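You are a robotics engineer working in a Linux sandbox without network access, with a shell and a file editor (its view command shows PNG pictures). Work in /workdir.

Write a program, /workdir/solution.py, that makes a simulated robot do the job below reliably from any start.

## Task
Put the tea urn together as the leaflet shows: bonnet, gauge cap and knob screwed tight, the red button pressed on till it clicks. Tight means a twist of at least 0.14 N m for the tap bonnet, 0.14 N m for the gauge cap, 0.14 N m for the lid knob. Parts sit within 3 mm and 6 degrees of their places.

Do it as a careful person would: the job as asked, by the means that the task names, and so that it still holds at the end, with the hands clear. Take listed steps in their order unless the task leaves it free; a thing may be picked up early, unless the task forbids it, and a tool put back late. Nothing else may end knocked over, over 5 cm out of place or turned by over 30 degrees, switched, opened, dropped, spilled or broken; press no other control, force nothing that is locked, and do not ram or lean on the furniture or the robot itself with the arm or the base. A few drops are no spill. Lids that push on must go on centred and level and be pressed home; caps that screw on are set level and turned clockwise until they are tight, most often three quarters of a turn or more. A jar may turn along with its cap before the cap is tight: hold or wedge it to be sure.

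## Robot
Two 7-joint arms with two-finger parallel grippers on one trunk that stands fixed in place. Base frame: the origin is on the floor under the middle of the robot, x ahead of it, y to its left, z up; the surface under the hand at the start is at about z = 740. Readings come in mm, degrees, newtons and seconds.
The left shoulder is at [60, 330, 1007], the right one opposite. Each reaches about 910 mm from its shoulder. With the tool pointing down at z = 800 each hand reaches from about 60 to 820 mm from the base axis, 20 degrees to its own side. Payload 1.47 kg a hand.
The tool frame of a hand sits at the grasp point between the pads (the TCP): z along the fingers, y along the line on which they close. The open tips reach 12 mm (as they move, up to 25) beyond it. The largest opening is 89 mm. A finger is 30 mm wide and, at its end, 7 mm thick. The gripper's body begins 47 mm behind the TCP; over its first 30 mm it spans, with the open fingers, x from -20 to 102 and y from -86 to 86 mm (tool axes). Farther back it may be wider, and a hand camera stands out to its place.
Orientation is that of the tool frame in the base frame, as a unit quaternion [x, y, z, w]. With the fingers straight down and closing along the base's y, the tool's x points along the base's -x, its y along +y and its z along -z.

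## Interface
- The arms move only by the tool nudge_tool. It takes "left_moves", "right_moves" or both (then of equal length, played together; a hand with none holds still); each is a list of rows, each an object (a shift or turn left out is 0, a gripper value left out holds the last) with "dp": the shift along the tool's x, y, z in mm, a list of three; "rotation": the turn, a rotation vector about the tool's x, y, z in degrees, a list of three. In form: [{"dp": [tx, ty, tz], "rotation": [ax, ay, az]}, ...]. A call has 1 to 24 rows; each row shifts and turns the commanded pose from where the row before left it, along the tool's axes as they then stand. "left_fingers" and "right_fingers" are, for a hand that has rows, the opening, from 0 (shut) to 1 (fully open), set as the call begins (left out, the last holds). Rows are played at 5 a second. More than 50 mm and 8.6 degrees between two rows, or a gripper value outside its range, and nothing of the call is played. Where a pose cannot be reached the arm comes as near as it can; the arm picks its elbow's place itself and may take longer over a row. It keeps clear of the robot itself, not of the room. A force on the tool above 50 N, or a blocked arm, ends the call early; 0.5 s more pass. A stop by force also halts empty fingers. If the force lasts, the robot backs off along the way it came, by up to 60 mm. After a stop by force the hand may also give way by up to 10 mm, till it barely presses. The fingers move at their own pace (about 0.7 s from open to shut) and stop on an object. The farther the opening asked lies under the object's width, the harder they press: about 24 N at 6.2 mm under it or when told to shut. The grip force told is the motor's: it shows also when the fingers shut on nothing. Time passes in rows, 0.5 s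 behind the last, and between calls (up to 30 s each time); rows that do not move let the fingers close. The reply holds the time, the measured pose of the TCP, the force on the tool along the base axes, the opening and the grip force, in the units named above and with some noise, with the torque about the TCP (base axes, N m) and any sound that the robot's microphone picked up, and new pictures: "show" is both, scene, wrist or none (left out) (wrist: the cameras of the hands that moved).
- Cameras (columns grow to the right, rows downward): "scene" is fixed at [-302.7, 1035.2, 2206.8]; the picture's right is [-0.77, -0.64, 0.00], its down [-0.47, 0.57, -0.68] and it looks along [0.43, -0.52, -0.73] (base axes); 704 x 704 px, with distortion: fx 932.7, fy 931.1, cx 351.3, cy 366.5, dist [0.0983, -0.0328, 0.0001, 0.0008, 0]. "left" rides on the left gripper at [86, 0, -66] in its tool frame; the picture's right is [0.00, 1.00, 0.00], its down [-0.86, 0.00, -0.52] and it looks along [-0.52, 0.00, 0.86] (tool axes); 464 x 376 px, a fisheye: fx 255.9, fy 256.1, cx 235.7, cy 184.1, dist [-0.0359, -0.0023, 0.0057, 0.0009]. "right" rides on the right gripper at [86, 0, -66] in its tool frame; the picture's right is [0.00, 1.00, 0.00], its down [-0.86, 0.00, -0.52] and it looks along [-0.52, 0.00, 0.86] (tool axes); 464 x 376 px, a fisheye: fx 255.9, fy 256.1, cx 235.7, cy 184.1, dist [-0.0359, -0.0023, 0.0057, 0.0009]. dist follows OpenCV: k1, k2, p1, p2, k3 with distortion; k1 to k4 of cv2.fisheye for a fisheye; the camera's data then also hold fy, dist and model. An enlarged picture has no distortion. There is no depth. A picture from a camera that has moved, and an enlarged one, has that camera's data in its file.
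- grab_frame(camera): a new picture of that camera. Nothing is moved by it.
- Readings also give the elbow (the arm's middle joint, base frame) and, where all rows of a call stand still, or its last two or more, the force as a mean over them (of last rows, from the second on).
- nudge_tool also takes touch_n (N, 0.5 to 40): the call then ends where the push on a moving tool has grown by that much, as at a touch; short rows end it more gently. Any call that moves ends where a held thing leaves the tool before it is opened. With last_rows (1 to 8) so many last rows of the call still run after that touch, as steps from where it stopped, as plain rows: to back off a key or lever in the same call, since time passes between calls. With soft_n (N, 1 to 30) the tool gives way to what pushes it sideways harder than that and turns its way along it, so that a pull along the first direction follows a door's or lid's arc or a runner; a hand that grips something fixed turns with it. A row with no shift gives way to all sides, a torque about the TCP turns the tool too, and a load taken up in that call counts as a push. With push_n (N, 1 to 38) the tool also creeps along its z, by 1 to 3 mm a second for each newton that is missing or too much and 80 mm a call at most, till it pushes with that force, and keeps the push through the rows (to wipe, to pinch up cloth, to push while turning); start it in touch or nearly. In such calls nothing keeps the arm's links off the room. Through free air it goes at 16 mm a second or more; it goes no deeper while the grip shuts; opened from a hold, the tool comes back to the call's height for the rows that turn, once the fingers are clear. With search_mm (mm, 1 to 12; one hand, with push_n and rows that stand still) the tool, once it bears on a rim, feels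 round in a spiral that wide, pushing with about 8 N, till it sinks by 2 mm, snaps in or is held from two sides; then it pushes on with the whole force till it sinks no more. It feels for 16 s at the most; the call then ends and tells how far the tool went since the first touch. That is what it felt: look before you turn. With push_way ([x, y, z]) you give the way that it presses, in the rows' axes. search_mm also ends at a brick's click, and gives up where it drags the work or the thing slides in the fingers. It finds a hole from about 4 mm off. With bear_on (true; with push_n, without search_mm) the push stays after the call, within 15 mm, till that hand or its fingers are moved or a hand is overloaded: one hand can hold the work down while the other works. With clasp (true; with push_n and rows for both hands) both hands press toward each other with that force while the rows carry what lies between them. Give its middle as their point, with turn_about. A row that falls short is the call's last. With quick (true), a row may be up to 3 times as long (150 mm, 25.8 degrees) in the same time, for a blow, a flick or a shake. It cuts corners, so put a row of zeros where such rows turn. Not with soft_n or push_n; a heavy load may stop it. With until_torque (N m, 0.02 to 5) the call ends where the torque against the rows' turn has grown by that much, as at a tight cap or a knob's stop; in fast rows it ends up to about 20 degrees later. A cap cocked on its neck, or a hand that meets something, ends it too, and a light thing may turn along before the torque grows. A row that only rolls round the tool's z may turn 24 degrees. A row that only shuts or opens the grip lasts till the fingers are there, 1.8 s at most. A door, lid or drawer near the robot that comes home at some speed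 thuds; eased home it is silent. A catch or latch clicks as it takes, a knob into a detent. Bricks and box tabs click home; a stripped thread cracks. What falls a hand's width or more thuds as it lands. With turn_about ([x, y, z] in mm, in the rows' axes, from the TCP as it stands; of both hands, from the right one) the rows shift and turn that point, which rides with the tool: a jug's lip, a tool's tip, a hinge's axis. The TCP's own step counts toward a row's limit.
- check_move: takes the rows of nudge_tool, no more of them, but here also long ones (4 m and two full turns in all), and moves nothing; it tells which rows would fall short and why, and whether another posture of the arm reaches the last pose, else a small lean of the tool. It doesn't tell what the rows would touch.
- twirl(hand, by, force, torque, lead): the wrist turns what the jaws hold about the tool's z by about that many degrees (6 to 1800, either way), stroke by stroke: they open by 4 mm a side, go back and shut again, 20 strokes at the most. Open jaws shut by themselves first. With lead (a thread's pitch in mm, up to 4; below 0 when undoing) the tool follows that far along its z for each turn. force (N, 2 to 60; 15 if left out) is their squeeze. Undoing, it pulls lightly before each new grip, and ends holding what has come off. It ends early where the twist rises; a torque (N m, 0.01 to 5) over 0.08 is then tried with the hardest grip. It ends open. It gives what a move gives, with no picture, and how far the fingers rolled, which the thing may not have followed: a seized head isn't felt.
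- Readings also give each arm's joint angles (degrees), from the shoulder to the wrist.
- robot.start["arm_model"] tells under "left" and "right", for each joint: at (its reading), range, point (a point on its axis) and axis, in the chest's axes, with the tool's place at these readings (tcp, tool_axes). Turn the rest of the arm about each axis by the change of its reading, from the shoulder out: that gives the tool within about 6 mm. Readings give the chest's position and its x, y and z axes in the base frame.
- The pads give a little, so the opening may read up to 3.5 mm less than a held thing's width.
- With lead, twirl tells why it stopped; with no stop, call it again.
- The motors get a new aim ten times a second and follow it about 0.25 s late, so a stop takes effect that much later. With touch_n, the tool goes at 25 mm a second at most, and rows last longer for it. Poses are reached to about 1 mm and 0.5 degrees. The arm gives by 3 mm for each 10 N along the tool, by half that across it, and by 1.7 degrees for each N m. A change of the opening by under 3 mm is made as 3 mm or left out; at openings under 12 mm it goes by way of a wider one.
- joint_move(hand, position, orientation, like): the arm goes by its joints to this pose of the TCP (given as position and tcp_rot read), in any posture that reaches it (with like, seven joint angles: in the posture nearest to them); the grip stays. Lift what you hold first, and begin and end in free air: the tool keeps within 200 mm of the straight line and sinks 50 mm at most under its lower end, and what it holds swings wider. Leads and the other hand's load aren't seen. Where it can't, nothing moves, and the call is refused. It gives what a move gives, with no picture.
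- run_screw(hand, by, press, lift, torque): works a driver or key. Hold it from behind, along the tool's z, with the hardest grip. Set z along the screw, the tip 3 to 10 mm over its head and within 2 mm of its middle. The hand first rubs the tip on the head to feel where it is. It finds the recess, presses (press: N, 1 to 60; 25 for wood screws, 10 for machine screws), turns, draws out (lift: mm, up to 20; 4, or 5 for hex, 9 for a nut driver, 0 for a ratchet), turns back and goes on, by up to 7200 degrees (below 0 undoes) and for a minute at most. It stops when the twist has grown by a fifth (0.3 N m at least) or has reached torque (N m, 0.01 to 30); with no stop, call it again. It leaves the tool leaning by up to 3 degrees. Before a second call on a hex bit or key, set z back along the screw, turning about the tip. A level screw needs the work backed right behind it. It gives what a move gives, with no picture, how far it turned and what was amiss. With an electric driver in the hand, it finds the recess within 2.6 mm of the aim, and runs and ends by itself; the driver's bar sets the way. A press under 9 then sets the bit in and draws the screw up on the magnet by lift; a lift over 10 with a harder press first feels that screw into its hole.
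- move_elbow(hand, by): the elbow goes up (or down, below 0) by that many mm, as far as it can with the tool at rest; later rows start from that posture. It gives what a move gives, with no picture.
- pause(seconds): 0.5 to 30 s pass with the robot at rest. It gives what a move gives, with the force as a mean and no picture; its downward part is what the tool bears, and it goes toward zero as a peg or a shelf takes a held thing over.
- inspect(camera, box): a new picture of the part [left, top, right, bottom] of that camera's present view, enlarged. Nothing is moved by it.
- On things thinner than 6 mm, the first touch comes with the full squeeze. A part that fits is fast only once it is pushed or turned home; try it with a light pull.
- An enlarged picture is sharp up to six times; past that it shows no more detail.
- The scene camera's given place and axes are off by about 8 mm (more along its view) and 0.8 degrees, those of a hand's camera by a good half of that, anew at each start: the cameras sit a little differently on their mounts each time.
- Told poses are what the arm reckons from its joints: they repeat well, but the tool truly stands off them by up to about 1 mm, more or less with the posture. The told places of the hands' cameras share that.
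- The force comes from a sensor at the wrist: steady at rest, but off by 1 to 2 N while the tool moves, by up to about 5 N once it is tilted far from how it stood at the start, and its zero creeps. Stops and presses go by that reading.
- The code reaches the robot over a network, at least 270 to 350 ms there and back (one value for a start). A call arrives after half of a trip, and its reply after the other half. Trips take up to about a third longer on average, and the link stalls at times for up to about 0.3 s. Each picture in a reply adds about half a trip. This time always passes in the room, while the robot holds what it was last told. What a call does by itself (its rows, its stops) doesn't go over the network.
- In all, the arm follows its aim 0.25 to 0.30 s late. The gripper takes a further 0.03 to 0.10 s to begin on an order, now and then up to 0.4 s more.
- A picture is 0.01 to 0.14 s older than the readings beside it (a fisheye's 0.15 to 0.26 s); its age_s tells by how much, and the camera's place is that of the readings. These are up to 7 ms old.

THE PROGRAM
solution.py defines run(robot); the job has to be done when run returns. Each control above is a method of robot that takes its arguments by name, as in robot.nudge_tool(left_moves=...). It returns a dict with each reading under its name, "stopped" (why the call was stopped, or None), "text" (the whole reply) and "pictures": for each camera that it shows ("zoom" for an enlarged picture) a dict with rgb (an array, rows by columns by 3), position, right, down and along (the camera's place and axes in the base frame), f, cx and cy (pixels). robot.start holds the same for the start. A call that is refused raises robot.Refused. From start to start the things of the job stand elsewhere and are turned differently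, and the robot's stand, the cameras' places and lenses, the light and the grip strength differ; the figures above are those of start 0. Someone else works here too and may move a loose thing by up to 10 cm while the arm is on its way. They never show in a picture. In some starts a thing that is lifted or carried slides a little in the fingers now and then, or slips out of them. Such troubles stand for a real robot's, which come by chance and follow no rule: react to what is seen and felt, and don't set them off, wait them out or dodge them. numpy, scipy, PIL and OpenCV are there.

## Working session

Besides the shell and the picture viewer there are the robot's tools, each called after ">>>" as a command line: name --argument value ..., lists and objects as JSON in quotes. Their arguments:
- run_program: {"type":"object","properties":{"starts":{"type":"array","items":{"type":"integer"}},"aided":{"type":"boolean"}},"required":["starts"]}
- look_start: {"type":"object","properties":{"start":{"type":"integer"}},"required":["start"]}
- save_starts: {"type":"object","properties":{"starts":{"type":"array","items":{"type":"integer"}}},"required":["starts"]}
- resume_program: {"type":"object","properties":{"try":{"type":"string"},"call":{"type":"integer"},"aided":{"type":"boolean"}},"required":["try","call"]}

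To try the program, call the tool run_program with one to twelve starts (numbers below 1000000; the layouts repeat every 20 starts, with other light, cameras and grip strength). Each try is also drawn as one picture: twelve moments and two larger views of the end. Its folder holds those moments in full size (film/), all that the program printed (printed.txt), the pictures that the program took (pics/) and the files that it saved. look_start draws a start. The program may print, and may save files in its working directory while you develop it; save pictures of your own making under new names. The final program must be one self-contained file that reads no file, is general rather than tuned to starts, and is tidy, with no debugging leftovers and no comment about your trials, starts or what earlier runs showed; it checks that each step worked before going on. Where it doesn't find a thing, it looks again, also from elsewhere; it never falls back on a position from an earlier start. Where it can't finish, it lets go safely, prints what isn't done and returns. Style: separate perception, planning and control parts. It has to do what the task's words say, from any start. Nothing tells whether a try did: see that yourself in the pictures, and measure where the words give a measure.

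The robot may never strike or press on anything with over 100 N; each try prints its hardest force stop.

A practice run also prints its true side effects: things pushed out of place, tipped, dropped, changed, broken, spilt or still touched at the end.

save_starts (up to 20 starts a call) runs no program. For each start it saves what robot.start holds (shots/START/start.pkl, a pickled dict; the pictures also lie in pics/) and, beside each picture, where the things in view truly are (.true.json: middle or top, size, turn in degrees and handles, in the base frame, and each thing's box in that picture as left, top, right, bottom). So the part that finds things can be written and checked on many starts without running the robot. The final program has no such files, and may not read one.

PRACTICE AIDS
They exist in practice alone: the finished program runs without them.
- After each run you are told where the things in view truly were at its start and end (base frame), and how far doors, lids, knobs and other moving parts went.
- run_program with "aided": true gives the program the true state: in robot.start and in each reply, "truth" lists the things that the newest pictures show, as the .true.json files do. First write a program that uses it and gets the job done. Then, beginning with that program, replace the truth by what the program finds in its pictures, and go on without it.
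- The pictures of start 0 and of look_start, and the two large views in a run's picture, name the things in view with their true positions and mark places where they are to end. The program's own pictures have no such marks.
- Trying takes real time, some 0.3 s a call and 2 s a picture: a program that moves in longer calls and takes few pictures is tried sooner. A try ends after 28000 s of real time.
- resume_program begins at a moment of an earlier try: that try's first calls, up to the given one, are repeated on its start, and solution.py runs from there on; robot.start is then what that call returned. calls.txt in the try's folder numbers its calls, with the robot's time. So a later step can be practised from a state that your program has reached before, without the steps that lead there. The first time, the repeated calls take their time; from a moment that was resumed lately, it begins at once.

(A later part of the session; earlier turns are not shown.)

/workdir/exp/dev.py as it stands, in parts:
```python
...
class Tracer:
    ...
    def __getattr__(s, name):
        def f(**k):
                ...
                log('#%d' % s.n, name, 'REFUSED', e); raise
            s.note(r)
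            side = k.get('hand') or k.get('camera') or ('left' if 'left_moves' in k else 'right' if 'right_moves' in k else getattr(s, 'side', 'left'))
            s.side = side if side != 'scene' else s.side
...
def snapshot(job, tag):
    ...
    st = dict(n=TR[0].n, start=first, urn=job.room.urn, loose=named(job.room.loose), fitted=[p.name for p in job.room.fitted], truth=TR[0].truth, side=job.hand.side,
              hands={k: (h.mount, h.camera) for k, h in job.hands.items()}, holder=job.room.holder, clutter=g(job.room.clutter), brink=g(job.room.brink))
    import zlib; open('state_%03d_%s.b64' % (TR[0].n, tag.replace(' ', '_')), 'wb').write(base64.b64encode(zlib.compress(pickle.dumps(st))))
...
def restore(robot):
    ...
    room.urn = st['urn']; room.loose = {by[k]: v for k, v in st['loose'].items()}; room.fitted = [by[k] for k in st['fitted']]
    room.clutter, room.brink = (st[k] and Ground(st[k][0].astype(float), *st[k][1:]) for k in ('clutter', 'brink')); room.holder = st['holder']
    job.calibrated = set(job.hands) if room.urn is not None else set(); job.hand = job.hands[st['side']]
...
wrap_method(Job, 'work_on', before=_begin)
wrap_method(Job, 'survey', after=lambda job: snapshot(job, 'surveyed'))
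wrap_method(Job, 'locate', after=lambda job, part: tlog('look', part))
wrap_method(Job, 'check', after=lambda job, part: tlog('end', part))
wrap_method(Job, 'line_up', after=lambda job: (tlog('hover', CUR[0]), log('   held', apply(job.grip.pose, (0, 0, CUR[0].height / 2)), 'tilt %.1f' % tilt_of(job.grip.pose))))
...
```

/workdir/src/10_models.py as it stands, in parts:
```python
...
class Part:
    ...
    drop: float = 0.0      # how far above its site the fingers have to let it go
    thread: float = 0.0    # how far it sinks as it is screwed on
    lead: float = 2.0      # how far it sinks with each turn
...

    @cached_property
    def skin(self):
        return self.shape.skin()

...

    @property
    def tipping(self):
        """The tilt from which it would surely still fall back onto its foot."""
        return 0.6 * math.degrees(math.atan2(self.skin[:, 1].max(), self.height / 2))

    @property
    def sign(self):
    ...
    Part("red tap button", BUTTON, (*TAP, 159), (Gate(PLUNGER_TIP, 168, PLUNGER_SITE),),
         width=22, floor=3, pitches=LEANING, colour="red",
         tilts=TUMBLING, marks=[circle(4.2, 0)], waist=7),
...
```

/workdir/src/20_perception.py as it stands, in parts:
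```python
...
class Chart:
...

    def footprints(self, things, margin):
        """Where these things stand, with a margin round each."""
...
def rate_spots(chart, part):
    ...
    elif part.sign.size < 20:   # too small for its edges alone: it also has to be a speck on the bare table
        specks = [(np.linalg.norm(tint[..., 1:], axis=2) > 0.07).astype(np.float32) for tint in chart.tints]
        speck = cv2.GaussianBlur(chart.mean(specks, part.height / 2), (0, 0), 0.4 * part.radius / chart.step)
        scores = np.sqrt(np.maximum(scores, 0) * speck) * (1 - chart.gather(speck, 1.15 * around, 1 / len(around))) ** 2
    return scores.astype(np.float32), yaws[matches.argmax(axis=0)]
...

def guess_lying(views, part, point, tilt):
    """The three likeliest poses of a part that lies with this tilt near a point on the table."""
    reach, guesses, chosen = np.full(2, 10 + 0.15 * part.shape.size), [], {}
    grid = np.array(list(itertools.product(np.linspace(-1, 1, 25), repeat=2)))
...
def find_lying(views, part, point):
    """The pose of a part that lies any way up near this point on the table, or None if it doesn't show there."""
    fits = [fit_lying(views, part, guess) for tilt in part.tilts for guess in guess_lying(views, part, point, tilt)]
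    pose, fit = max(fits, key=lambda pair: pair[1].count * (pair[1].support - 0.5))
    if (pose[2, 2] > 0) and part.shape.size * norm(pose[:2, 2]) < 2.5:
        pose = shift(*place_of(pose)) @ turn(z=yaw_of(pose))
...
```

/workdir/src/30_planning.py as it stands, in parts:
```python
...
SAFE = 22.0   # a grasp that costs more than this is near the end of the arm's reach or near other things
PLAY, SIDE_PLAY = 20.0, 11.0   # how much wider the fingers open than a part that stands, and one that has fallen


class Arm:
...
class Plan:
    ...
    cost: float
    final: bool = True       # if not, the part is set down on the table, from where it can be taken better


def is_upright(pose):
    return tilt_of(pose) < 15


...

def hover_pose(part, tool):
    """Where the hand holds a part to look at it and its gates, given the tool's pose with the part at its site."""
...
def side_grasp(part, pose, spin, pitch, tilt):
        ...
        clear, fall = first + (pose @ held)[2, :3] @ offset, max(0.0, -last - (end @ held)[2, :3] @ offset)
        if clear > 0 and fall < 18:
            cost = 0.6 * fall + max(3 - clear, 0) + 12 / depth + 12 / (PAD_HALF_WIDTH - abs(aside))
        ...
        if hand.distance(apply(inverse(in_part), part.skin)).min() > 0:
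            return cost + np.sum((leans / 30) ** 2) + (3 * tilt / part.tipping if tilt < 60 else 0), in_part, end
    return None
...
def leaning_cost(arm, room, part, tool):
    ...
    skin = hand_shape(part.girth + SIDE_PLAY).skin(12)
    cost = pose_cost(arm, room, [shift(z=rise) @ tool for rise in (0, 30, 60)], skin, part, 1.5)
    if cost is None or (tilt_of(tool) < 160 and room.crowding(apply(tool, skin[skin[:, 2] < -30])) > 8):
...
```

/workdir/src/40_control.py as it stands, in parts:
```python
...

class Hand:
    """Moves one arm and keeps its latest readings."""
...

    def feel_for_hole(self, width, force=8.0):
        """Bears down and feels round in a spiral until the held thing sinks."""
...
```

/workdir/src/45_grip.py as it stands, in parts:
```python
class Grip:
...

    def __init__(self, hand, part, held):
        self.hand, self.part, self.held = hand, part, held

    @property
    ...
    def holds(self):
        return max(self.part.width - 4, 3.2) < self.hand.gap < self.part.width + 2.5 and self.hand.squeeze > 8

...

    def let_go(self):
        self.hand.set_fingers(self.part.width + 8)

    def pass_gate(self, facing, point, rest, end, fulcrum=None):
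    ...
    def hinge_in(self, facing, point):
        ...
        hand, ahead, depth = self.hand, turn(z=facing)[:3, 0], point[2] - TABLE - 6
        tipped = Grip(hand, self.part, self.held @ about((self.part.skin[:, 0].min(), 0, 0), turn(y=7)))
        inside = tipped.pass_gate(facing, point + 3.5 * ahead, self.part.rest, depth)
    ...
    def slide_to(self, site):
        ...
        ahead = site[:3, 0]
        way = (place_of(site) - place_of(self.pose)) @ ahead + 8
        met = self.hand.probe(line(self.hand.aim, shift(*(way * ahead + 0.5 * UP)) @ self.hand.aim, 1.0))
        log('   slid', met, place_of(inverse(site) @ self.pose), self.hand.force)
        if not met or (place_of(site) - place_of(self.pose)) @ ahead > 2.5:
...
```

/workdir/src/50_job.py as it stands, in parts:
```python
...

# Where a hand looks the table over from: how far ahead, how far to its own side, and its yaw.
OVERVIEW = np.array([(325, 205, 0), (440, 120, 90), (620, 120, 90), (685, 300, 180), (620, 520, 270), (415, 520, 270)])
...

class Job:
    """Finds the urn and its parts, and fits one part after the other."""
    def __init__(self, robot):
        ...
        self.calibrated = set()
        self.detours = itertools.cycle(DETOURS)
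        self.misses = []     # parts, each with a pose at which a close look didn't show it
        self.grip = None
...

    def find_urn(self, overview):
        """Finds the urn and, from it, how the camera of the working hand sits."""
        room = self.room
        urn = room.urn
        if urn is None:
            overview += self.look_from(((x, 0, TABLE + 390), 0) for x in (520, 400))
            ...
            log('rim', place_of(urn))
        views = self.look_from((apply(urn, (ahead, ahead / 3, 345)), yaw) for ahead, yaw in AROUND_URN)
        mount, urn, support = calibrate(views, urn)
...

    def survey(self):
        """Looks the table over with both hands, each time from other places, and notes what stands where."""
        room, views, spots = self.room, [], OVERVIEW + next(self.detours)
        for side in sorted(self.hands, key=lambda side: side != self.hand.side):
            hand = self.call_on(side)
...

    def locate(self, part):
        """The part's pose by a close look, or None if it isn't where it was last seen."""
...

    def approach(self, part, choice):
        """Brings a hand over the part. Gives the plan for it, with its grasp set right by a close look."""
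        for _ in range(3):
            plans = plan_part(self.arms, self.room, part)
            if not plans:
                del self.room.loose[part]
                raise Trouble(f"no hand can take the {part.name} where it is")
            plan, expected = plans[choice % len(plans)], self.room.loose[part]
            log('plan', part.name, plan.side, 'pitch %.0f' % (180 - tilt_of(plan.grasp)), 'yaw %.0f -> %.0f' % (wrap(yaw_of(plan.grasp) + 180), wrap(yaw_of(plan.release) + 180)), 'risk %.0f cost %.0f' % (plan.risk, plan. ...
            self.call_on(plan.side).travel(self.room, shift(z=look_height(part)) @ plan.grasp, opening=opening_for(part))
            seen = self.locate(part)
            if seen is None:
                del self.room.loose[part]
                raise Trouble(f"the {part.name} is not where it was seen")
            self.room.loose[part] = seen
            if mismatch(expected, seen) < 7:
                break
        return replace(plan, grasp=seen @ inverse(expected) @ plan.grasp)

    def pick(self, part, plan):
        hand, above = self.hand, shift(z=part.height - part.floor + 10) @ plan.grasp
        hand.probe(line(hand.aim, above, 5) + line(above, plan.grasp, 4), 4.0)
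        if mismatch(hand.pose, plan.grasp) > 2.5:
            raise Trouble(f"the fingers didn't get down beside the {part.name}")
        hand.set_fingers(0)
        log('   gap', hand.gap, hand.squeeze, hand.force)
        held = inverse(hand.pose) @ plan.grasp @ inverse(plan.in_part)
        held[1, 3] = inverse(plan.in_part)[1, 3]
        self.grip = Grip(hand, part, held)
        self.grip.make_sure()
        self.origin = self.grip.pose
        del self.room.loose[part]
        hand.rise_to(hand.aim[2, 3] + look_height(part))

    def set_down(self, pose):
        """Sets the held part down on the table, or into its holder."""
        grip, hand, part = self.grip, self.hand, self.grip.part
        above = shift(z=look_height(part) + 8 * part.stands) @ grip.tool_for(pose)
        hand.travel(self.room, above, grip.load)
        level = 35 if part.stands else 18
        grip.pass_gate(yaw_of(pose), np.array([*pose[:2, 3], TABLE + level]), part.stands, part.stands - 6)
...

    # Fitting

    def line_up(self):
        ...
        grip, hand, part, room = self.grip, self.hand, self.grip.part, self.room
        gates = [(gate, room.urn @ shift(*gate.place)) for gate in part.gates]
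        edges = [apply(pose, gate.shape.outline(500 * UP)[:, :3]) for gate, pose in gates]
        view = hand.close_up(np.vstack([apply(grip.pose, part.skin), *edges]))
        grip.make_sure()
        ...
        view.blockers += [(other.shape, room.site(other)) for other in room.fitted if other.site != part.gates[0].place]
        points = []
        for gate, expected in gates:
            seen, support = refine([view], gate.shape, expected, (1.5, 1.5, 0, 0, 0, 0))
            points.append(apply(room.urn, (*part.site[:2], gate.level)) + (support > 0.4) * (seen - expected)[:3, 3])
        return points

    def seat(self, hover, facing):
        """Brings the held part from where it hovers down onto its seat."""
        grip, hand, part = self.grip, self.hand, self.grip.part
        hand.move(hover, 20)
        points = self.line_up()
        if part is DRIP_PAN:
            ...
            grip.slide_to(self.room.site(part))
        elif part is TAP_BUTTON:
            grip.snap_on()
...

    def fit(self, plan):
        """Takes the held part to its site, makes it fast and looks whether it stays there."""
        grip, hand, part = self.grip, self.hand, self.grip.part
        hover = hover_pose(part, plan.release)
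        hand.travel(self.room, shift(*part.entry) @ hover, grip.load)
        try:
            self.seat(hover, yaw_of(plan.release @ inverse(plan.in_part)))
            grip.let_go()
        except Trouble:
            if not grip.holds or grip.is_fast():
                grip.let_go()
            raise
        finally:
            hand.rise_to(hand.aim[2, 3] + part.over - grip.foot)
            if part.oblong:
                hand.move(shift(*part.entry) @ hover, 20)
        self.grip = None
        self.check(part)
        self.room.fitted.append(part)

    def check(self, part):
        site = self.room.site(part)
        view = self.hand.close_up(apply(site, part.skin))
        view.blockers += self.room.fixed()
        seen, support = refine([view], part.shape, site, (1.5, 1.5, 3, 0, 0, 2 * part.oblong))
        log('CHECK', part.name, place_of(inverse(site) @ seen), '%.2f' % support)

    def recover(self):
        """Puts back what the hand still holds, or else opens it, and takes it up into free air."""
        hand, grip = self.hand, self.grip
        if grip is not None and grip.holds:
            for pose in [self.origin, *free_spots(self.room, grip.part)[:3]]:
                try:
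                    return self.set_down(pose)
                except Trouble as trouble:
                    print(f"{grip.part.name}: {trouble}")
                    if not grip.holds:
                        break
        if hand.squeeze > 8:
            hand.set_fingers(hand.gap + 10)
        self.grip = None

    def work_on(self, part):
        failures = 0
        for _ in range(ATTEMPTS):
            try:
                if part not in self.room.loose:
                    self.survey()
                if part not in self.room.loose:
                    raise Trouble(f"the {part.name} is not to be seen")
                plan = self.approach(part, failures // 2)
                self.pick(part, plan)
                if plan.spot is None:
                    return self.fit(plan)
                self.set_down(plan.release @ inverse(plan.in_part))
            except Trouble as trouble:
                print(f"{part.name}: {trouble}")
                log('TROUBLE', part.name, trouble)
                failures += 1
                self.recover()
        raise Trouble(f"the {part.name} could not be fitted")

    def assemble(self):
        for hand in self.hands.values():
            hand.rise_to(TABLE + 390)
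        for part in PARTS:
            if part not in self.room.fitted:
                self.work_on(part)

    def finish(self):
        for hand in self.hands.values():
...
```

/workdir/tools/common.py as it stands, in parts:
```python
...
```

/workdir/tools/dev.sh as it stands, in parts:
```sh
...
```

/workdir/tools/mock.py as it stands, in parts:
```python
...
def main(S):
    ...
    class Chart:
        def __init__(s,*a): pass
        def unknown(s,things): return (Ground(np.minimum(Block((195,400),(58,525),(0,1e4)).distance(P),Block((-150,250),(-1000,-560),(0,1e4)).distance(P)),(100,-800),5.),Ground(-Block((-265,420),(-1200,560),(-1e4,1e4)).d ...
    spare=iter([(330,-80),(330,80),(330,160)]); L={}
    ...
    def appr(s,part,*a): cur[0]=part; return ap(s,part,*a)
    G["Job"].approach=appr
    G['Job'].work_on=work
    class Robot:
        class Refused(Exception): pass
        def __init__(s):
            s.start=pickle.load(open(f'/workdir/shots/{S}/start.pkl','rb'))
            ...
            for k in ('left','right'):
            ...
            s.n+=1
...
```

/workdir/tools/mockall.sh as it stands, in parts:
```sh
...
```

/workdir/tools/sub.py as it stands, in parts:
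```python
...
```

View /workdir/view/a.png

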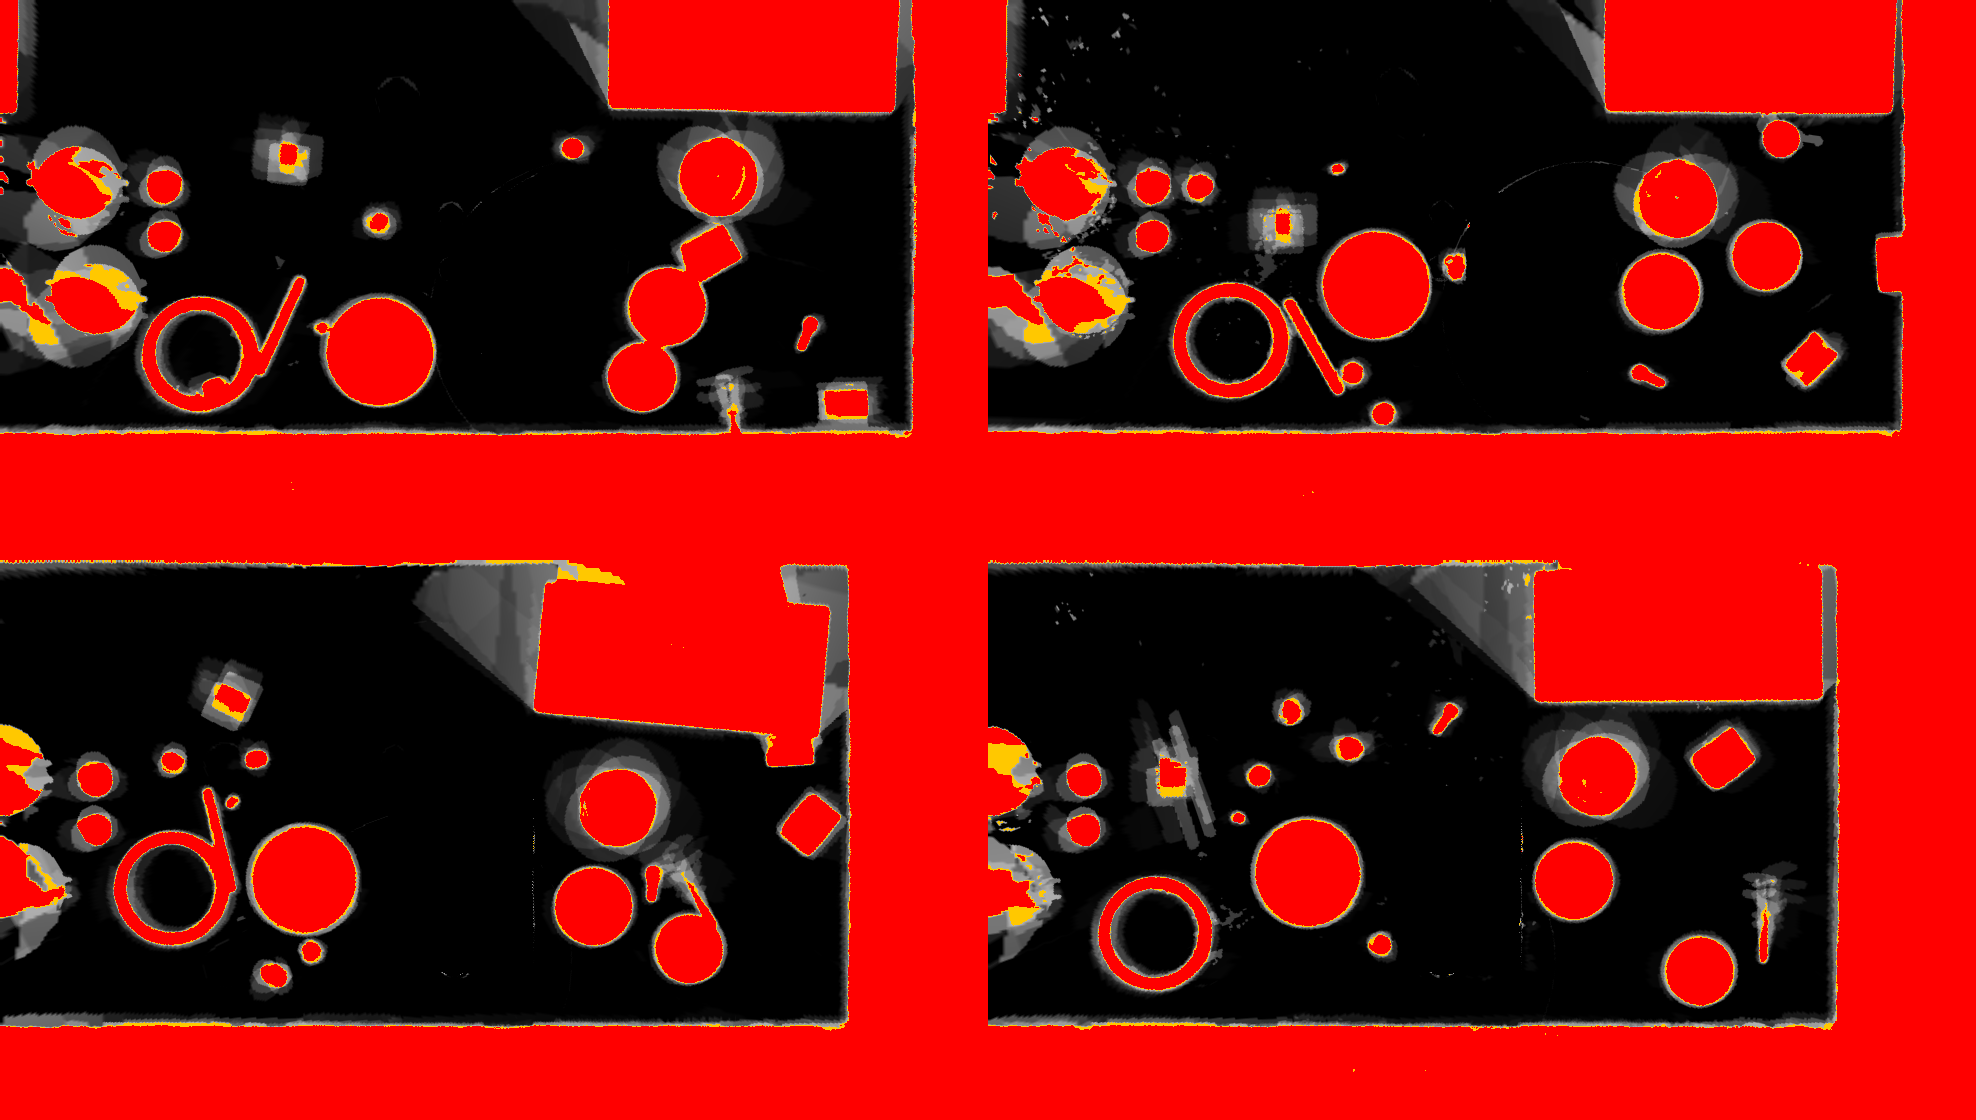

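```bash
cd /workdir && cat > /tmp/e.py <<'E'
import sys; sys.path.insert(0,'/workdir/tools')
from sub import *
cut('20','    @cached_property\n    def colours(self):','    def footprints(self','''    def cover(self, height):
        """For each spot on the plane at this height, the share of the views that show something other than the table."""
        return self.mean([(np.linalg.norm(tint[..., 1:], axis=2) > 0.07).astype(np.float32) for tint in self.tints], height)[..., 0]

    def backdrop(self, things):
        """The cover against which newcomers show later on, when these things may have gone."""
        return cv2.dilate(np.minimum(self.cover(6), 1 - 0.55 * self.footprints(things, 6)), np.ones((5, 5), np.uint8))

    def newcomers(self, backdrop, things):
        """The middles of the patches that something other than these things has come to cover, the clearest first."""
        gain = (self.cover(6) - backdrop) * ~self.footprints(things, 3)
        new = cv2.morphologyEx((gain > 0.2).astype(np.uint8), cv2.MORPH_OPEN, np.ones((3, 3), np.uint8))
        count, labels = cv2.connectedComponents(cv2.morphologyEx(new, cv2.MORPH_CLOSE, np.ones((11, 11), np.uint8)))
        patches = sorted((labels == label for label in range(1, count)), key=lambda patch: -np.sum(gain[patch] ** 4))
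        middles = [cv2.minAreaRect(cv2.findNonZero(patch.astype(np.uint8)))[0] for patch in patches if gain[patch].max() > 0.4]
        return [np.array([self.x[0] + column * self.step, self.y[0] + row * self.step, TABLE]) for column, row in middles]

''')
sub('20','''        specks = [(np.linalg.norm(tint[..., 1:], axis=2) > 0.07).astype(np.float32) for tint in chart.tints]
        speck = cv2.GaussianBlur(chart.mean(specks, part.height / 2), (0, 0), 0.4 * part.radius / chart.step)
''','''        speck = cv2.GaussianBlur(chart.cover(part.height / 2), (0, 0), 0.4 * part.radius / chart.step)
''')
cut('20','    fits = [fit_lying(views, part, guess) for tilt','    if (pose[2, 2] > 0)','''    for _ in range(3):
        fits = [fit_lying(views, part, guess) for tilt in part.tilts for guess in guess_lying(views, part, point, tilt)]
        pose, fit = max(fits, key=lambda pair: pair[1].count * (pair[1].support - 0.5))
        before, point = point, apply(pose, (0, 0, part.height / 2))
        if norm((point - before)[:2]) < 6 + 0.08 * part.shape.size:
            break
''')
sub('20','''def guess_lying(views, part, point, tilt):
    """The three likeliest poses of a part that lies with this tilt near a point on the table."""
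''','''def guess_lying(views, part, point, tilt):
    """The three likeliest poses of a part that lies on the table with this tilt, its middle near a point."""
''')
sub('20','if (pose[2, 2] > 0) and','if pose[2, 2] > 0 and')
sub('30','if clear > 0 and fall < 18:','if clear > 0 and fall < (min(18, part.tipping / 2) if tilt < 60 else 18):')
sub('30','(3 * tilt / part.tipping if','(6 * tilt / part.tipping if')
sub('30','''def hover_pose(part, tool):''','''def start_height(part, pose):
    """From how far above the hand comes straight down to a part at this pose."""
    return look_height(part) if is_upright(pose) else SIDE_RISE


def hover_pose(part, tool):''')
sub('30','for rise in (0, 30, 60)]','for rise in np.linspace(0, SIDE_RISE, 3)]')
sub('30','''and one that has fallen
''','''and one that has fallen
SIDE_RISE = 60.0
''')
sub('45','''    def __init__(self, hand, part, held):
        self.hand, self.part, self.held = hand, part, held
''','''    def __init__(self, hand, part, held, width):
        self.hand, self.part, self.held, self.width = hand, part, held, width
''')
sub('45','max(self.part.width - 4, 3.2) < self.hand.gap < self.part.width + 2.5 and','max(self.width - 4, 3.2) < self.hand.gap < self.width + 2.5 and')
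sub('45','''    def let_go(self):
        self.hand.set_fingers(self.part.width + 8)
''','''    def let_go(self, play=8.0):
        self.hand.set_fingers(self.width + play)
''')
sub('45','turn(y=7)))','turn(y=7)), self.width)')
sub('45','''        way = (place_of(site) - place_of(self.pose)) @ ahead + 8
        met = self.hand.probe(line(self.hand.aim, shift(*(way * ahead + 0.5 * UP)) @ self.hand.aim, 1.0))
''','''        way, lifted = (place_of(site) - place_of(self.pose)) @ ahead + 8, shift(z=1) @ self.hand.aim
        met = self.hand.probe([lifted, *line(lifted, shift(*way * ahead) @ lifted, 1.0)])
''')
sub('40','''class Hand:''','''class Impasse(Exception):
    """There is no safe way to go on."""


class Hand:''')
sub('40','''    def feel_for_hole(''','''    def sink_to(self, target):
        """Comes down to a pose, slowly at the end. Tells whether it touched something on the way."""
        near = shift(z=4) @ target
        return self.probe(line(self.aim, near, 4) + line(near, target, 1.0), 4.0)

    def feel_for_hole(''')

cut('50','# Where a hand looks the table over from','class Job:','''# Where a hand looks the table over from: how far ahead, how far to its own side, how high, and its yaw.
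OVERVIEW = [(325, 205, 330, 0), (440, 120, 330, 90), (620, 120, 330, 90), (685, 300, 330, 180), (620, 520, 330, 270), (415, 520, 330, 270)]
STATIONS = {"left": np.array(OVERVIEW), "right": np.array([*OVERVIEW, (520, 0, 390, 0), (400, 0, 390, 0)])}
DETOURS = [(0, 0, 0, 0), (-35, -35, 0, 20), (-20, 45, 0, 35)]
# Where it looks at the urn from to learn how its camera sits: how far ahead of the urn, and its yaw.
AROUND_URN = [(-90, 0), (-20, 0), (0, 90), (0, 180)]
MOVES, FAILURES = 16, 7   # how often one part may be gone for, and how often that may go wrong


''')
sub('50','''        self.detours = itertools.cycle(DETOURS)
''','''        self.backdrop = None
''')
cut('50','    def find_urn(self, overview):','        views = self.look_from((apply(urn','''    def find_urn(self, overview):
        """Finds the urn and, from it, how the camera of the working hand sits."""
        room = self.room
        urn = find_rim(overview, (250, -350), (850, 350), 4.0) if room.urn is None else room.urn
''')
cut('50','    def survey(self):','    def locate(self, part):','''    def survey(self, detour):
        """Looks the table over with both hands and notes where the parts stand whose place isn't known."""
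        room, views = self.room, []
        for side in sorted(self.hands, key=lambda side: side != (self.hand.side if self.calibrated else "right")):
            hand = self.call_on(side)
            overview = self.look_from(((x, y * hand.arm.sign, TABLE + z), yaw) for x, y, z, yaw in STATIONS[side] + detour)
            if side not in self.calibrated:
                self.find_urn(overview)
            for view in overview:
                view.pose = view.told @ hand.mount
                view.blockers += [thing for thing in room.fixed() if thing[0] is not HOLDER]
            views += overview
        chart = Chart(views, (100, -760), (940, 720), 1.5)
        wanted = [part for part in PARTS if part not in room.fitted and part not in room.loose]
        if GAUGE_TUBE in wanted:
            room.holder = None
        found = find_parts(chart, wanted, room.things(), self.misses)
        room.loose.update(found)
        if GAUGE_TUBE in found:
            room.holder = found[GAUGE_TUBE] @ shift(z=-GAUGE_TUBE.stands)
        room.clutter, room.brink = chart.unknown(room.things())
        if self.backdrop is None:
            self.backdrop = chart.backdrop(room.things())
        return chart

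    def examine(self, part, place):
        """Looks at a place on the table from several sides. Tells whether the part lies there, and notes how."""
        room, size, views = self.room, part.shape.size, []
        looks = {side: plan_looks(arm, room, place, 85 + 0.8 * size) for side, arm in self.arms.items()}
        side = max(looks, key=lambda side: (len(looks[side]), place[1] * self.arms[side].sign))
        for tool in looks[side]:
            self.call_on(side).travel(room, tool, opening=FULL_OPENING)
            self.hand.rest()
            views.append(self.hand.close_up(place + circle(0.7 * size + 25, 0)[:, :3]))
            views[-1].blockers += room.around(place)
        pose = find_lying(views, part, place) if views else None
        if pose is None:
            self.misses.append((part, shift(*place)))
        else:
            room.loose[part] = pose
        return pose is not None

    def search(self, part):
        """Finds a part that isn't where it was. What was taken for another part may turn out to be this one."""
        room = self.room
        for detour in DETOURS:
            chart = self.survey(detour)
            guesses = [place_of(room.loose.pop(part)) - part.stands * UP] if part in room.loose else []
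            patches = chart.newcomers(self.backdrop, room.things())
            log('search', part.name, guesses, patches)
            if any(self.examine(part, place) for place in [*patches[:1], *guesses, *patches[1:3]]):
                room.clutter, room.brink = chart.unknown(room.things())
                return
            if detour is not DETOURS[-1]:
                room.loose.clear()
        raise Impasse(f"the {part.name} is not to be seen on the table")

''')
cut('50','    def approach(self, part, choice):','    # Fitting','''    def approach(self, part, choice):
        """Brings a hand over the part. Gives the plan for it, with its grasp set right by a close look if it stands."""
        room = self.room
        for _ in range(3):
            plans = plan_part(self.arms, room, part)
            if not plans:
                del room.loose[part]
                raise Trouble(f"no hand can take the {part.name} where it is")
            plan, expected = plans[choice % len(plans)], room.loose[part]
            log('plan', part.name, plan.side, 'pitch %.0f -> %.0f' % (180 - tilt_of(plan.grasp), 180 - tilt_of(plan.release)), 'yaw %.0f -> %.0f' % (wrap(yaw_of(plan.grasp) + 180), wrap(yaw_of(plan.release) + 180)), 'risk %.0f cost %.0f' % (plan.risk, plan.cost), 'tilt %.0f' % tilt_of(expected), 'final' if plan.final else ('to', place_of(plan.release @ inverse(plan.in_part)), round(tilt_of(plan.release @ inverse(plan.in_part)))))
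            self.call_on(plan.side).travel(room, shift(z=start_height(part, expected)) @ plan.grasp, opening=plan.opening)
            seen = self.locate(part) if is_upright(expected) else expected
            if seen is None:
                del room.loose[part]
                raise Trouble(f"the {part.name} is not where it was seen")
            room.loose[part] = seen
            if mismatch(expected, seen) < 7:
                break
        return replace(plan, grasp=seen @ inverse(expected) @ plan.grasp)

    def pick(self, part, plan):
        hand, pose = self.hand, self.room.loose[part]
        if is_upright(pose):
            above = shift(z=part.height - part.floor + 10) @ plan.grasp
            hand.probe(line(hand.aim, above, 5) + line(above, plan.grasp, 4), 4.0)
        else:
            del self.room.loose[part]
            hand.sink_to(plan.grasp)
        if mismatch(hand.pose, plan.grasp) > 2.5:
            raise Trouble(f"the fingers didn't get down beside the {part.name}")
        hand.set_fingers(0)
        log('   gap', hand.gap, hand.squeeze, hand.force)
        held = inverse(hand.pose) @ plan.grasp @ inverse(plan.in_part)
        held[1, 3] = inverse(plan.in_part)[1, 3]
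        self.grip = Grip(hand, part, held, plan.width)
        self.grip.make_sure()
        self.origin = self.grip.pose
        self.room.loose.pop(part, None)
        hand.rise_to(hand.aim[2, 3] + start_height(part, pose))

    def set_down(self, pose):
        """Lets the held part go at this pose, on the table or in its holder, and notes how it comes to rest."""
        grip, hand, part, room = self.grip, self.hand, self.grip.part, self.room
        stays_upright = is_upright(self.origin) and is_upright(pose)
        in_holder = stays_upright and room.holder is not None and norm((pose - room.holder)[:2, 3]) < 15
        above = shift(z=(look_height(part) if stays_upright else SIDE_RISE) + 40 * in_holder) @ grip.tool_for(pose)
        hand.travel(room, above, grip.load)
        grip.make_sure()
        if in_holder:
            grip.pass_gate(yaw_of(pose), np.array([*pose[:2, 3], TABLE + 35]), part.stands, part.stands - 6)
        else:
            hand.probe(line(hand.aim, shift(z=8) @ grip.tool_for(pose), 4)) or hand.sink_to(shift(z=-3) @ grip.tool_for(pose))
        rests = shift(*grip.pose[:2, 3], TABLE + part.stands * in_holder) @ turn(z=yaw_of(pose))
        middle = np.array([*apply(grip.pose, (0, 0, part.height / 2))[:2], TABLE])
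        log('   set down', place_of(grip.pose), hand.stopped, hand.force)
        grip.let_go(3.5)
        grip.let_go(PLAY if stays_upright else SIDE_PLAY)
        self.grip = None
        hand.rise_to(above[2, 3])
        if stays_upright:
            room.loose[part] = rests
        else:
            self.examine(part, middle)

''')
cut('50','        points = []\n        for gate, expected in gates:','    def seat(self','''        points = []
        for gate in part.gates:
            expected = room.urn @ shift(*gate.place)
            seen, support = refine([view], gate.shape, expected, (2, 2, 0, 0, 0, 0))
            off = (support > 0.4) * place_of(seen - expected)
            points.append(apply(room.urn, (*part.site[:2], gate.level)) + off)
            if not any(gate.place):   # a feature of the urn itself, which may have slid a little
                room.urn = shift(*off / 2) @ room.urn
        return points

''')
sub('50','''        gates = [(gate, room.urn @ shift(*gate.place)) for gate in part.gates]
        edges = [apply(pose, gate.shape.outline(500 * UP)[:, :3]) for gate, pose in gates]
''','''        edges = [apply(room.urn @ shift(*gate.place), gate.shape.outline(500 * UP)[:, :3]) for gate in part.gates]
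''')
cut('50','    def fit(self, plan):','    def recover(self):','''    def fit(self, plan):
        """Takes the held part to its site, makes it fast and looks whether it stays there."""
        grip, hand, part = self.grip, self.hand, self.grip.part
        hover, mishap = hover_pose(part, plan.release), None
        hand.travel(self.room, shift(*part.entry) @ hover, grip.load)
        try:
            self.seat(hover, yaw_of(plan.release @ inverse(plan.in_part)))
        except Trouble as trouble:
            mishap = trouble
        stuck = mishap is not None and grip.holds and grip.is_fast()
        if mishap is None or stuck or not grip.holds:
            grip.let_go()
            self.grip = None
        hand.rise_to(hand.aim[2, 3] + part.over - grip.foot)
        if part.oblong:
            hand.move(shift(*part.entry) @ hover, 20)
        if stuck and part.fastens:
            raise Impasse(str(mishap))
        if self.grip is not None:
            raise mishap
        self.check(part, mishap)

    def look_at_site(self, part):
        """The pose of the part at its site, or None if it shows there neither from where the hand is nor from higher up."""
        hand, site = self.hand, self.room.site(part)
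        for rise in 0, 25:
            hand.rise_to(hand.aim[2, 3] + rise)
            view = hand.close_up(apply(site, part.skin))
            view.blockers += self.room.fixed()
            seen, support = refine([view], part.shape, site, (1.5, 1.5, 3, 0, 0, 2 * part.oblong))
            log('CHECK', part.name, place_of(inverse(site) @ seen), '%.2f' % support)
            if support > 0.3:
                return seen
        return None

    def check(self, part, mishap):
        """Counts the part as fitted if it shows in its place. One that has to be made fast can't have fallen into it."""
        seen = self.look_at_site(part)
        if seen is None:
            raise mishap or Trouble(f"the {part.name} doesn't show at its site")
        off = place_of(seen - self.room.site(part))
        if norm(off) > 5.5 or (mishap and part.fastens):
            if part.fastens and not mishap:
                raise Impasse(f"the {part.name} is fast {norm(off):.0f} mm from its place")
            self.room.loose[part] = seen
            raise mishap or Trouble(f"the {part.name} lies {norm(off):.0f} mm from its place")
        self.room.fitted.append(part)

''')
cut('50','    def recover(self):','    def finish(self):','''    def recover(self):
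        """Puts back what the hand still holds, or else opens it."""
        hand, grip = self.hand, self.grip
        if grip is not None and grip.holds:
            for pose in [self.origin, *free_spots(self.room, grip.part)[:3]]:
                try:
                    return self.set_down(pose)
                except Trouble as trouble:
                    print(f"{grip.part.name}: {trouble}")
                    if not grip.holds:
                        break
        if hand.squeeze > 8:
            hand.set_fingers(hand.gap + 10)
        self.grip = None

    def work_on(self, part):
        failures = 0
        for _ in range(MOVES):
            try:
                if part not in self.room.loose:
                    self.search(part)
                plan = self.approach(part, failures // 2)
                self.pick(part, plan)
                if plan.final:
                    return self.fit(plan)
                self.set_down(plan.release @ inverse(plan.in_part))
            except Trouble as trouble:
                print(f"{part.name}: {trouble}")
                log('TROUBLE', part.name, trouble)
                self.recover()
                failures += 1
                if failures == FAILURES:
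                    break
        raise Impasse(f"the {part.name} could not be fitted")

    def take_stock(self):
        """Finds the urn and the parts, from other places again if the first look doesn't do."""
        for hand in self.hands.values():
            hand.rise_to(TABLE + 390)
        for detour in DETOURS:
            try:
                return self.survey(detour)
            except Trouble as trouble:
                print(f"Looking around: {trouble}")
        raise Impasse("the urn is not to be seen")

    def assemble(self):
        self.take_stock()
        for part in PARTS:
            self.work_on(part)

''')
sub('50','''        except Trouble as trouble:
            print(f"Stopped: {trouble}.")''','''        except (Trouble, Impasse) as reason:
            print(f"Stopped: {reason}.")''')
sub('30','''from where it can be taken better
''','''from where it can be taken better

    @property
    def opening(self):
        return min(FULL_OPENING, self.width + self.play)
''')
sub('10','''    @property
    def sign(self):''','''    @property
    def fastens(self):
        return bool(self.thread) or self.snaps

    @property
    def sign(self):''')
sub('10','''    thread: float = 0.0 ''','''    snaps: bool = False
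    thread: float = 0.0 ''')
sub('10','colour="red",','colour="red", snaps=True,')
sub('50','elif part is TAP_BUTTON:','elif part.snaps:')
E
cp -r src /tmp/src_before && python3 /tmp/e.py && grep -n "opening_for" -A4 src_old5/30_planning.py | head -20
```

```text
147:def opening_for(part):
148-    return min(FULL_OPENING, part.width + 20)
149-
150-
151-def look_height(part):
--
202:    skin = hand_shape(opening_for(part)).skin(12)
203-    tools = [pose @ turn(z=yaw) @ in_part for yaw in range(0, 360, 180 if part.oblong else step)]
204-    ways = [[shift(z=rise) @ tool for rise in np.linspace(0, look_height(part) + 5, 3)] for tool in tools]
205-    return cheapest(arm, room, part, in_part, ways, skin, 4.0)
206-
```

```bash
cd /workdir && cat > /tmp/e.py <<'E'
import sys; sys.path.insert(0,'/workdir/tools')
from sub import *
sub('50','side != (self.hand.side if self.calibrated else "right"))','side != self.hand.side)')
sub('50','hand.probe(line(hand.aim, shift(z=8) @ grip.tool_for(pose), 4)) or hand.sink_to(shift(z=-3) @ grip.tool_for(pose))','hand.sink_to(shift(z=-3) @ grip.tool_for(pose), 11)')
sub('50','hand.sink_to(plan.grasp)','hand.sink_to(plan.grasp, 4)')
cut('40','    def sink_to(self, target):','    def feel_for_hole','''    def sink_to(self, target, slow):
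        """Comes down to a pose, slowly for the last stretch, unless something is in the way."""
        near = shift(z=slow) @ target
        self.probe(line(self.aim, near, 4) + line(near, target, 1.0), 4.0)

''')
D='/workdir/exp/dev.py'
sub(D,"wrap_method(Job, 'survey', after=lambda job: snapshot(job, 'surveyed'))","wrap_method(Job, 'survey', after=lambda job, d: snapshot(job, 'surveyed'))\nwrap_method(Job, 'examine', after=lambda job, part, place: tlog('examined', part))")
sub(D,"after=lambda job, part: tlog('end', part))","after=lambda job, part, m: tlog('end', part))")
sub(D,"holder=job.room.holder, clutter","holder=job.room.holder, backdrop=None if job.backdrop is None else (job.backdrop * 20).round().astype(np.int8), clutter")
sub(D,"room.holder = st['holder']","room.holder = st['holder']; job.backdrop = None if st.get('backdrop') is None else st['backdrop'].astype(np.float32) / 20")
sub(D,"            s.note(r)\n","            s.note(r); s.clock = r.get('clock', getattr(s, 'clock', 0))\n")
M='/workdir/tools/mock.py'
sub(M,"        def unknown(s,things)","        def backdrop(s,things): return np.zeros((4,4))\n        def newcomers(s,*a): return []\n        def unknown(s,things)")
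sub(M,"k[h+'_fingers']*88.8 or part.width","k[h+'_fingers']*88.8 or WID[0]")
sub(M,"    G[\"Job\"].approach=appr\n","    G[\"Job\"].approach=appr\n    WID=[0]; pk=G['Job'].pick\n    def pick(s,part,plan): WID[0]=plan.width; return pk(s,part,plan)\n    G['Job'].pick=pick\n    sd=G['Job'].set_down\n    def setd(s,pose):\n        p=s.grip.part; t=G['tilt_of'](pose); L[p]=shift(*pose[:2,3],740)@turn(z=G['yaw_of'](pose)) if t<45 else shift(z=740-G['apply'](pose,p.skin)[:,2].min())@pose\n        TR=G['TR'][0]; c=G['apply'](L[p],(0,0,p.height/2)); T[p.name]=dict(name=p.name,centre=list(c),tilt=t,yaw=0); return sd(s,pose)\n    G['Job'].set_down=setd\n    def dropped(p):\n        rng=np.random.default_rng(S); L[p]=shift(*L[p][:2,3],740)@turn(z=rng.uniform(0,360))@p.lying(p.tilts[1 if p.stands else rng.integers(1,len(p.tilts))]); G['TR'][0].truth[p.name]=dict(name=p.name,centre=list(G['apply'](L[p],(0,0,p.height/2))),tilt=90,yaw=0,n=0)\n    G.update(find_lying=lambda v,p,pt:L[p],MOCK_DROP=dropped)\n")
sub(M,"if at else part.stands)","if at else part.stands if G['is_upright'](q) and part.stands else -30)")
E
python3 /tmp/e.py
cat > exp/f1.py <<'E'

def run(robot):
    if 'STATE' in globals(): job = restore(robot)
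    else: TR[0] = Tracer(robot); job = Job(TR[0]); job.take_stock()
    try:
        for part in PARTS:
            if part not in job.room.fitted: job.work_on(part)
    except Exception as e:
        log(traceback.format_exc()); print('STOP', repr(e)[:100])
    try: job.finish()
    except Exception: log(traceback.format_exc())
    snapshot(job, 'end'); print('fitted', len(job.room.fitted))
E
cat > exp/d2.py <<'E'

LIMIT = 1000
def let_fall(job, part, h):
    plan = job.approach(part, 0); job.pick(part, plan); hand, room = job.hand, job.room
    way = way_up(hand.arm, room, hand.aim, hand.body(job.grip.load))
    if len(way) == 2: hand.rise_to(min(way[1][2, 3], hand.aim[2, 3] + h - job.grip.foot))
    else:
        for pose in way[1:]: hand.move(pose)
    h = job.grip.foot; inward = unit((np.array([480, 300 * hand.arm.sign, 0]) - place_of(hand.aim)) * (1, 1, 0))
    d = 50 * inward if h > 270 else 40 * UP
    try: hand.play([shift(*(k * d / 2)) @ hand.aim for k in (1, 2)], part.width + 3.5)
    except Trouble: pass
    job.grip = None; hand.set_fingers(FULL_OPENING); hand.rest(3); hand.frame()
    if 'MOCK_DROP' in globals(): MOCK_DROP(part)
    t = TR[0].truth[part.name]; log('DROPPED', part.name, 'h %.0f' % h, t['centre'], 'tilt', t['tilt'], 'age', TR[0].n - t['n']); return t
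def run(robot):
    TR[0] = Tracer(robot); job = Job(TR[0]); room = job.room
    rng = np.random.default_rng(int(robot.start['pictures']['left']['f'] * 1000))
    job.take_stock(); parts = [p for p in PARTS if len(p.tilts) > 1]; first = True; out = []
    weights = np.array([3, 3, 3, 3, 1, 1, 4, 1, 3, 1.])
    for i in rng.choice(10, 10, False, weights / weights.sum()):
        part = parts[i]; CUR[0] = part
        if TR[0].clock > LIMIT: break
        if part not in room.loose: continue
        snapshot(job, part.name); notes = []
        try:
            for h in 130, 220:
                t = let_fall(job, part, h)
                if t['centre'][2] < 735: raise Impasse('floor')
                if t['tilt'] > 15 and first: first = False; job.search(part)
                elif not job.examine(part, np.array([*(t['centre'][:2] + rng.uniform(-5, 5, 2)), TABLE])): notes.append('unseen'); job.search(part)
                if t['tilt'] > 15: break
            for k in range(6):
                try:
                    if part not in room.loose: notes.append('search'); job.search(part)
                    notes.append('t%.0f' % tilt_of(room.loose[part]))
                    if is_upright(room.loose[part]) and (not part.stands): break
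                    plan = job.approach(part, 0); job.pick(part, plan)
                    if plan.final: job.fit(plan); notes.append('fitted'); break
                    job.set_down(plan.release @ inverse(plan.in_part))
                except Trouble as e:
                    log('TROUBLE', part.name, e); notes.append('(%s)' % str(e)[:30]); job.recover()
        except Exception as e:
            log(traceback.format_exc()); notes.append('FAIL ' + str(e)[:30])
            try: job.recover()
            except Exception: pass
        log('RESULT', part.name, *notes); out.append(part.name.split()[-1] + ' ' + ' '.join(notes))
    job.finish(); snapshot(job, 'end'); print('; '.join(out))
E
tools/dev.sh exp/d2.py && python3 tools/mock.py 0 1 2 3 2>&1 | tail -30 | cut -c1-400
```

```text
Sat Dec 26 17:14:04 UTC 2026
spring t90 t0; plunger t97 t0; stem t100 t0; grid t180 t90 t0; tube t90 fitted; knob t180 t90 t0; pan t180 t90 t0
mock 0 done 1158 s, 631 calls, cpu 30
UNREACHABLE right [ 467.1 -322.7 1130. ] None
spring t90 t0; plunger t97 t0; stem t100 t0; grid t141 t0; tube t90 (no hand can take the gauge tub) search t90 (no hand can take the gauge tub) search t90 (no hand can take the gauge tub) search t90 (no hand can take the gauge tub) search t90 (no hand can take the gauge tub) search t90 (no hand can take the gauge tub)
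mock 1 done 1105 s, 700 calls, cpu 23
spring t90 t0; plunger t97 t97 t0; stem t100 t100 t0; grid t90 t0; tube t90 (no hand can take the gauge tub) search t90 t90 fitted
mock 2 done 1016 s, 565 calls, cpu 25
spring t90 t0; plunger t97 t97 t0; stem t100 t0; grid t90 t0; tube t90 (no hand can take the gauge tub) search t90 (no hand can take the gauge tub) search t90 (no hand can take the gauge tub) search t90 (no hand can take the gauge tub) search t90 (no hand can take the gauge tub) search t90 (no hand can take the gauge tub)
mock 3 done 1314 s, 841 calls, cpu 42
```

```bash
cd /workdir && sed -i "s/int(robot.start\['pictures'\]\['left'\]\['f'\] \* 1000)/int(abs(np.array(robot.start['left_position'])).sum() * 10 + abs(np.array(robot.start['right_position'])).sum() * 1000)/" exp/d2.py && tools/dev.sh exp/f1.py && time bash tools/mockall.sh && tools/dev.sh exp/d2.py && python3 tools/mock.py 4 5 | cut -c1-300
```

```text
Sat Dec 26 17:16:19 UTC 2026
      1 mock 0 done 911 s, 506 calls, cpu 25
      1 UNREACHABLE right [ 467.1 -322.7 1130. ] None
      1 mock 1 done 955 s, 547 calls, cpu 26
      1 mock 2 done 845 s, 480 calls, cpu 17
      1 mock 3 done 952 s, 536 calls, cpu 24
      1 UNREACHABLE right [ 412.4 -339.3 1130. ] None
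      1 mock 4 done 838 s, 462 calls, cpu 14
      1 mock 5 done 842 s, 468 calls, cpu 16
      1 mock 6 done 863 s, 484 calls, cpu 17
      1 mock 7 done 877 s, 476 calls, cpu 16
      1 mock 8 done 827 s, 454 calls, cpu 21
      1 mock 9 done 913 s, 504 calls, cpu 18
      1 mock 10 done 870 s, 500 calls, cpu 15
      1 mock 11 done 940 s, 530 calls, cpu 17
      1 mock 12 done 814 s, 449 calls, cpu 14
      1 mock 13 done 912 s, 510 calls, cpu 27
      1 mock 14 done 965 s, 552 calls, cpu 29
      1 mock 15 done 969 s, 563 calls, cpu 31
      1 mock 16 done 847 s, 475 calls, cpu 17
      1 mock 17 done 866 s, 491 calls, cpu 18
      1 mock 18 done 918 s, 498 calls, cpu 17
      1 mock 19 done 882 s, 488 calls, cpu 17
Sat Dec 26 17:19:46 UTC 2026
UNREACHABLE right [ 412.4 -339.3 1130. ] None
tube t90 t90 fitted; grid t141 t0; button t180 t90 t0; stem t100 t0; knob t180 t90 t0
mock 4 done 1052 s, 632 calls, cpu 42
plunger t97 t97 t0; tube t90 (no hand can take the gauge tub) search t90 (no hand can take the gauge tub) search t90 (no hand can take the gauge tub) search t90 (no hand can take the gauge tub) search t90 (no hand can take the gauge tub) search t90 (no hand can take the gauge tub); stem t100 t0; pan
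mock 5 done 1073 s, 675 calls, cpu 35
real	3m27.238s
user	6m36.766s
sys	0m0.810s
```

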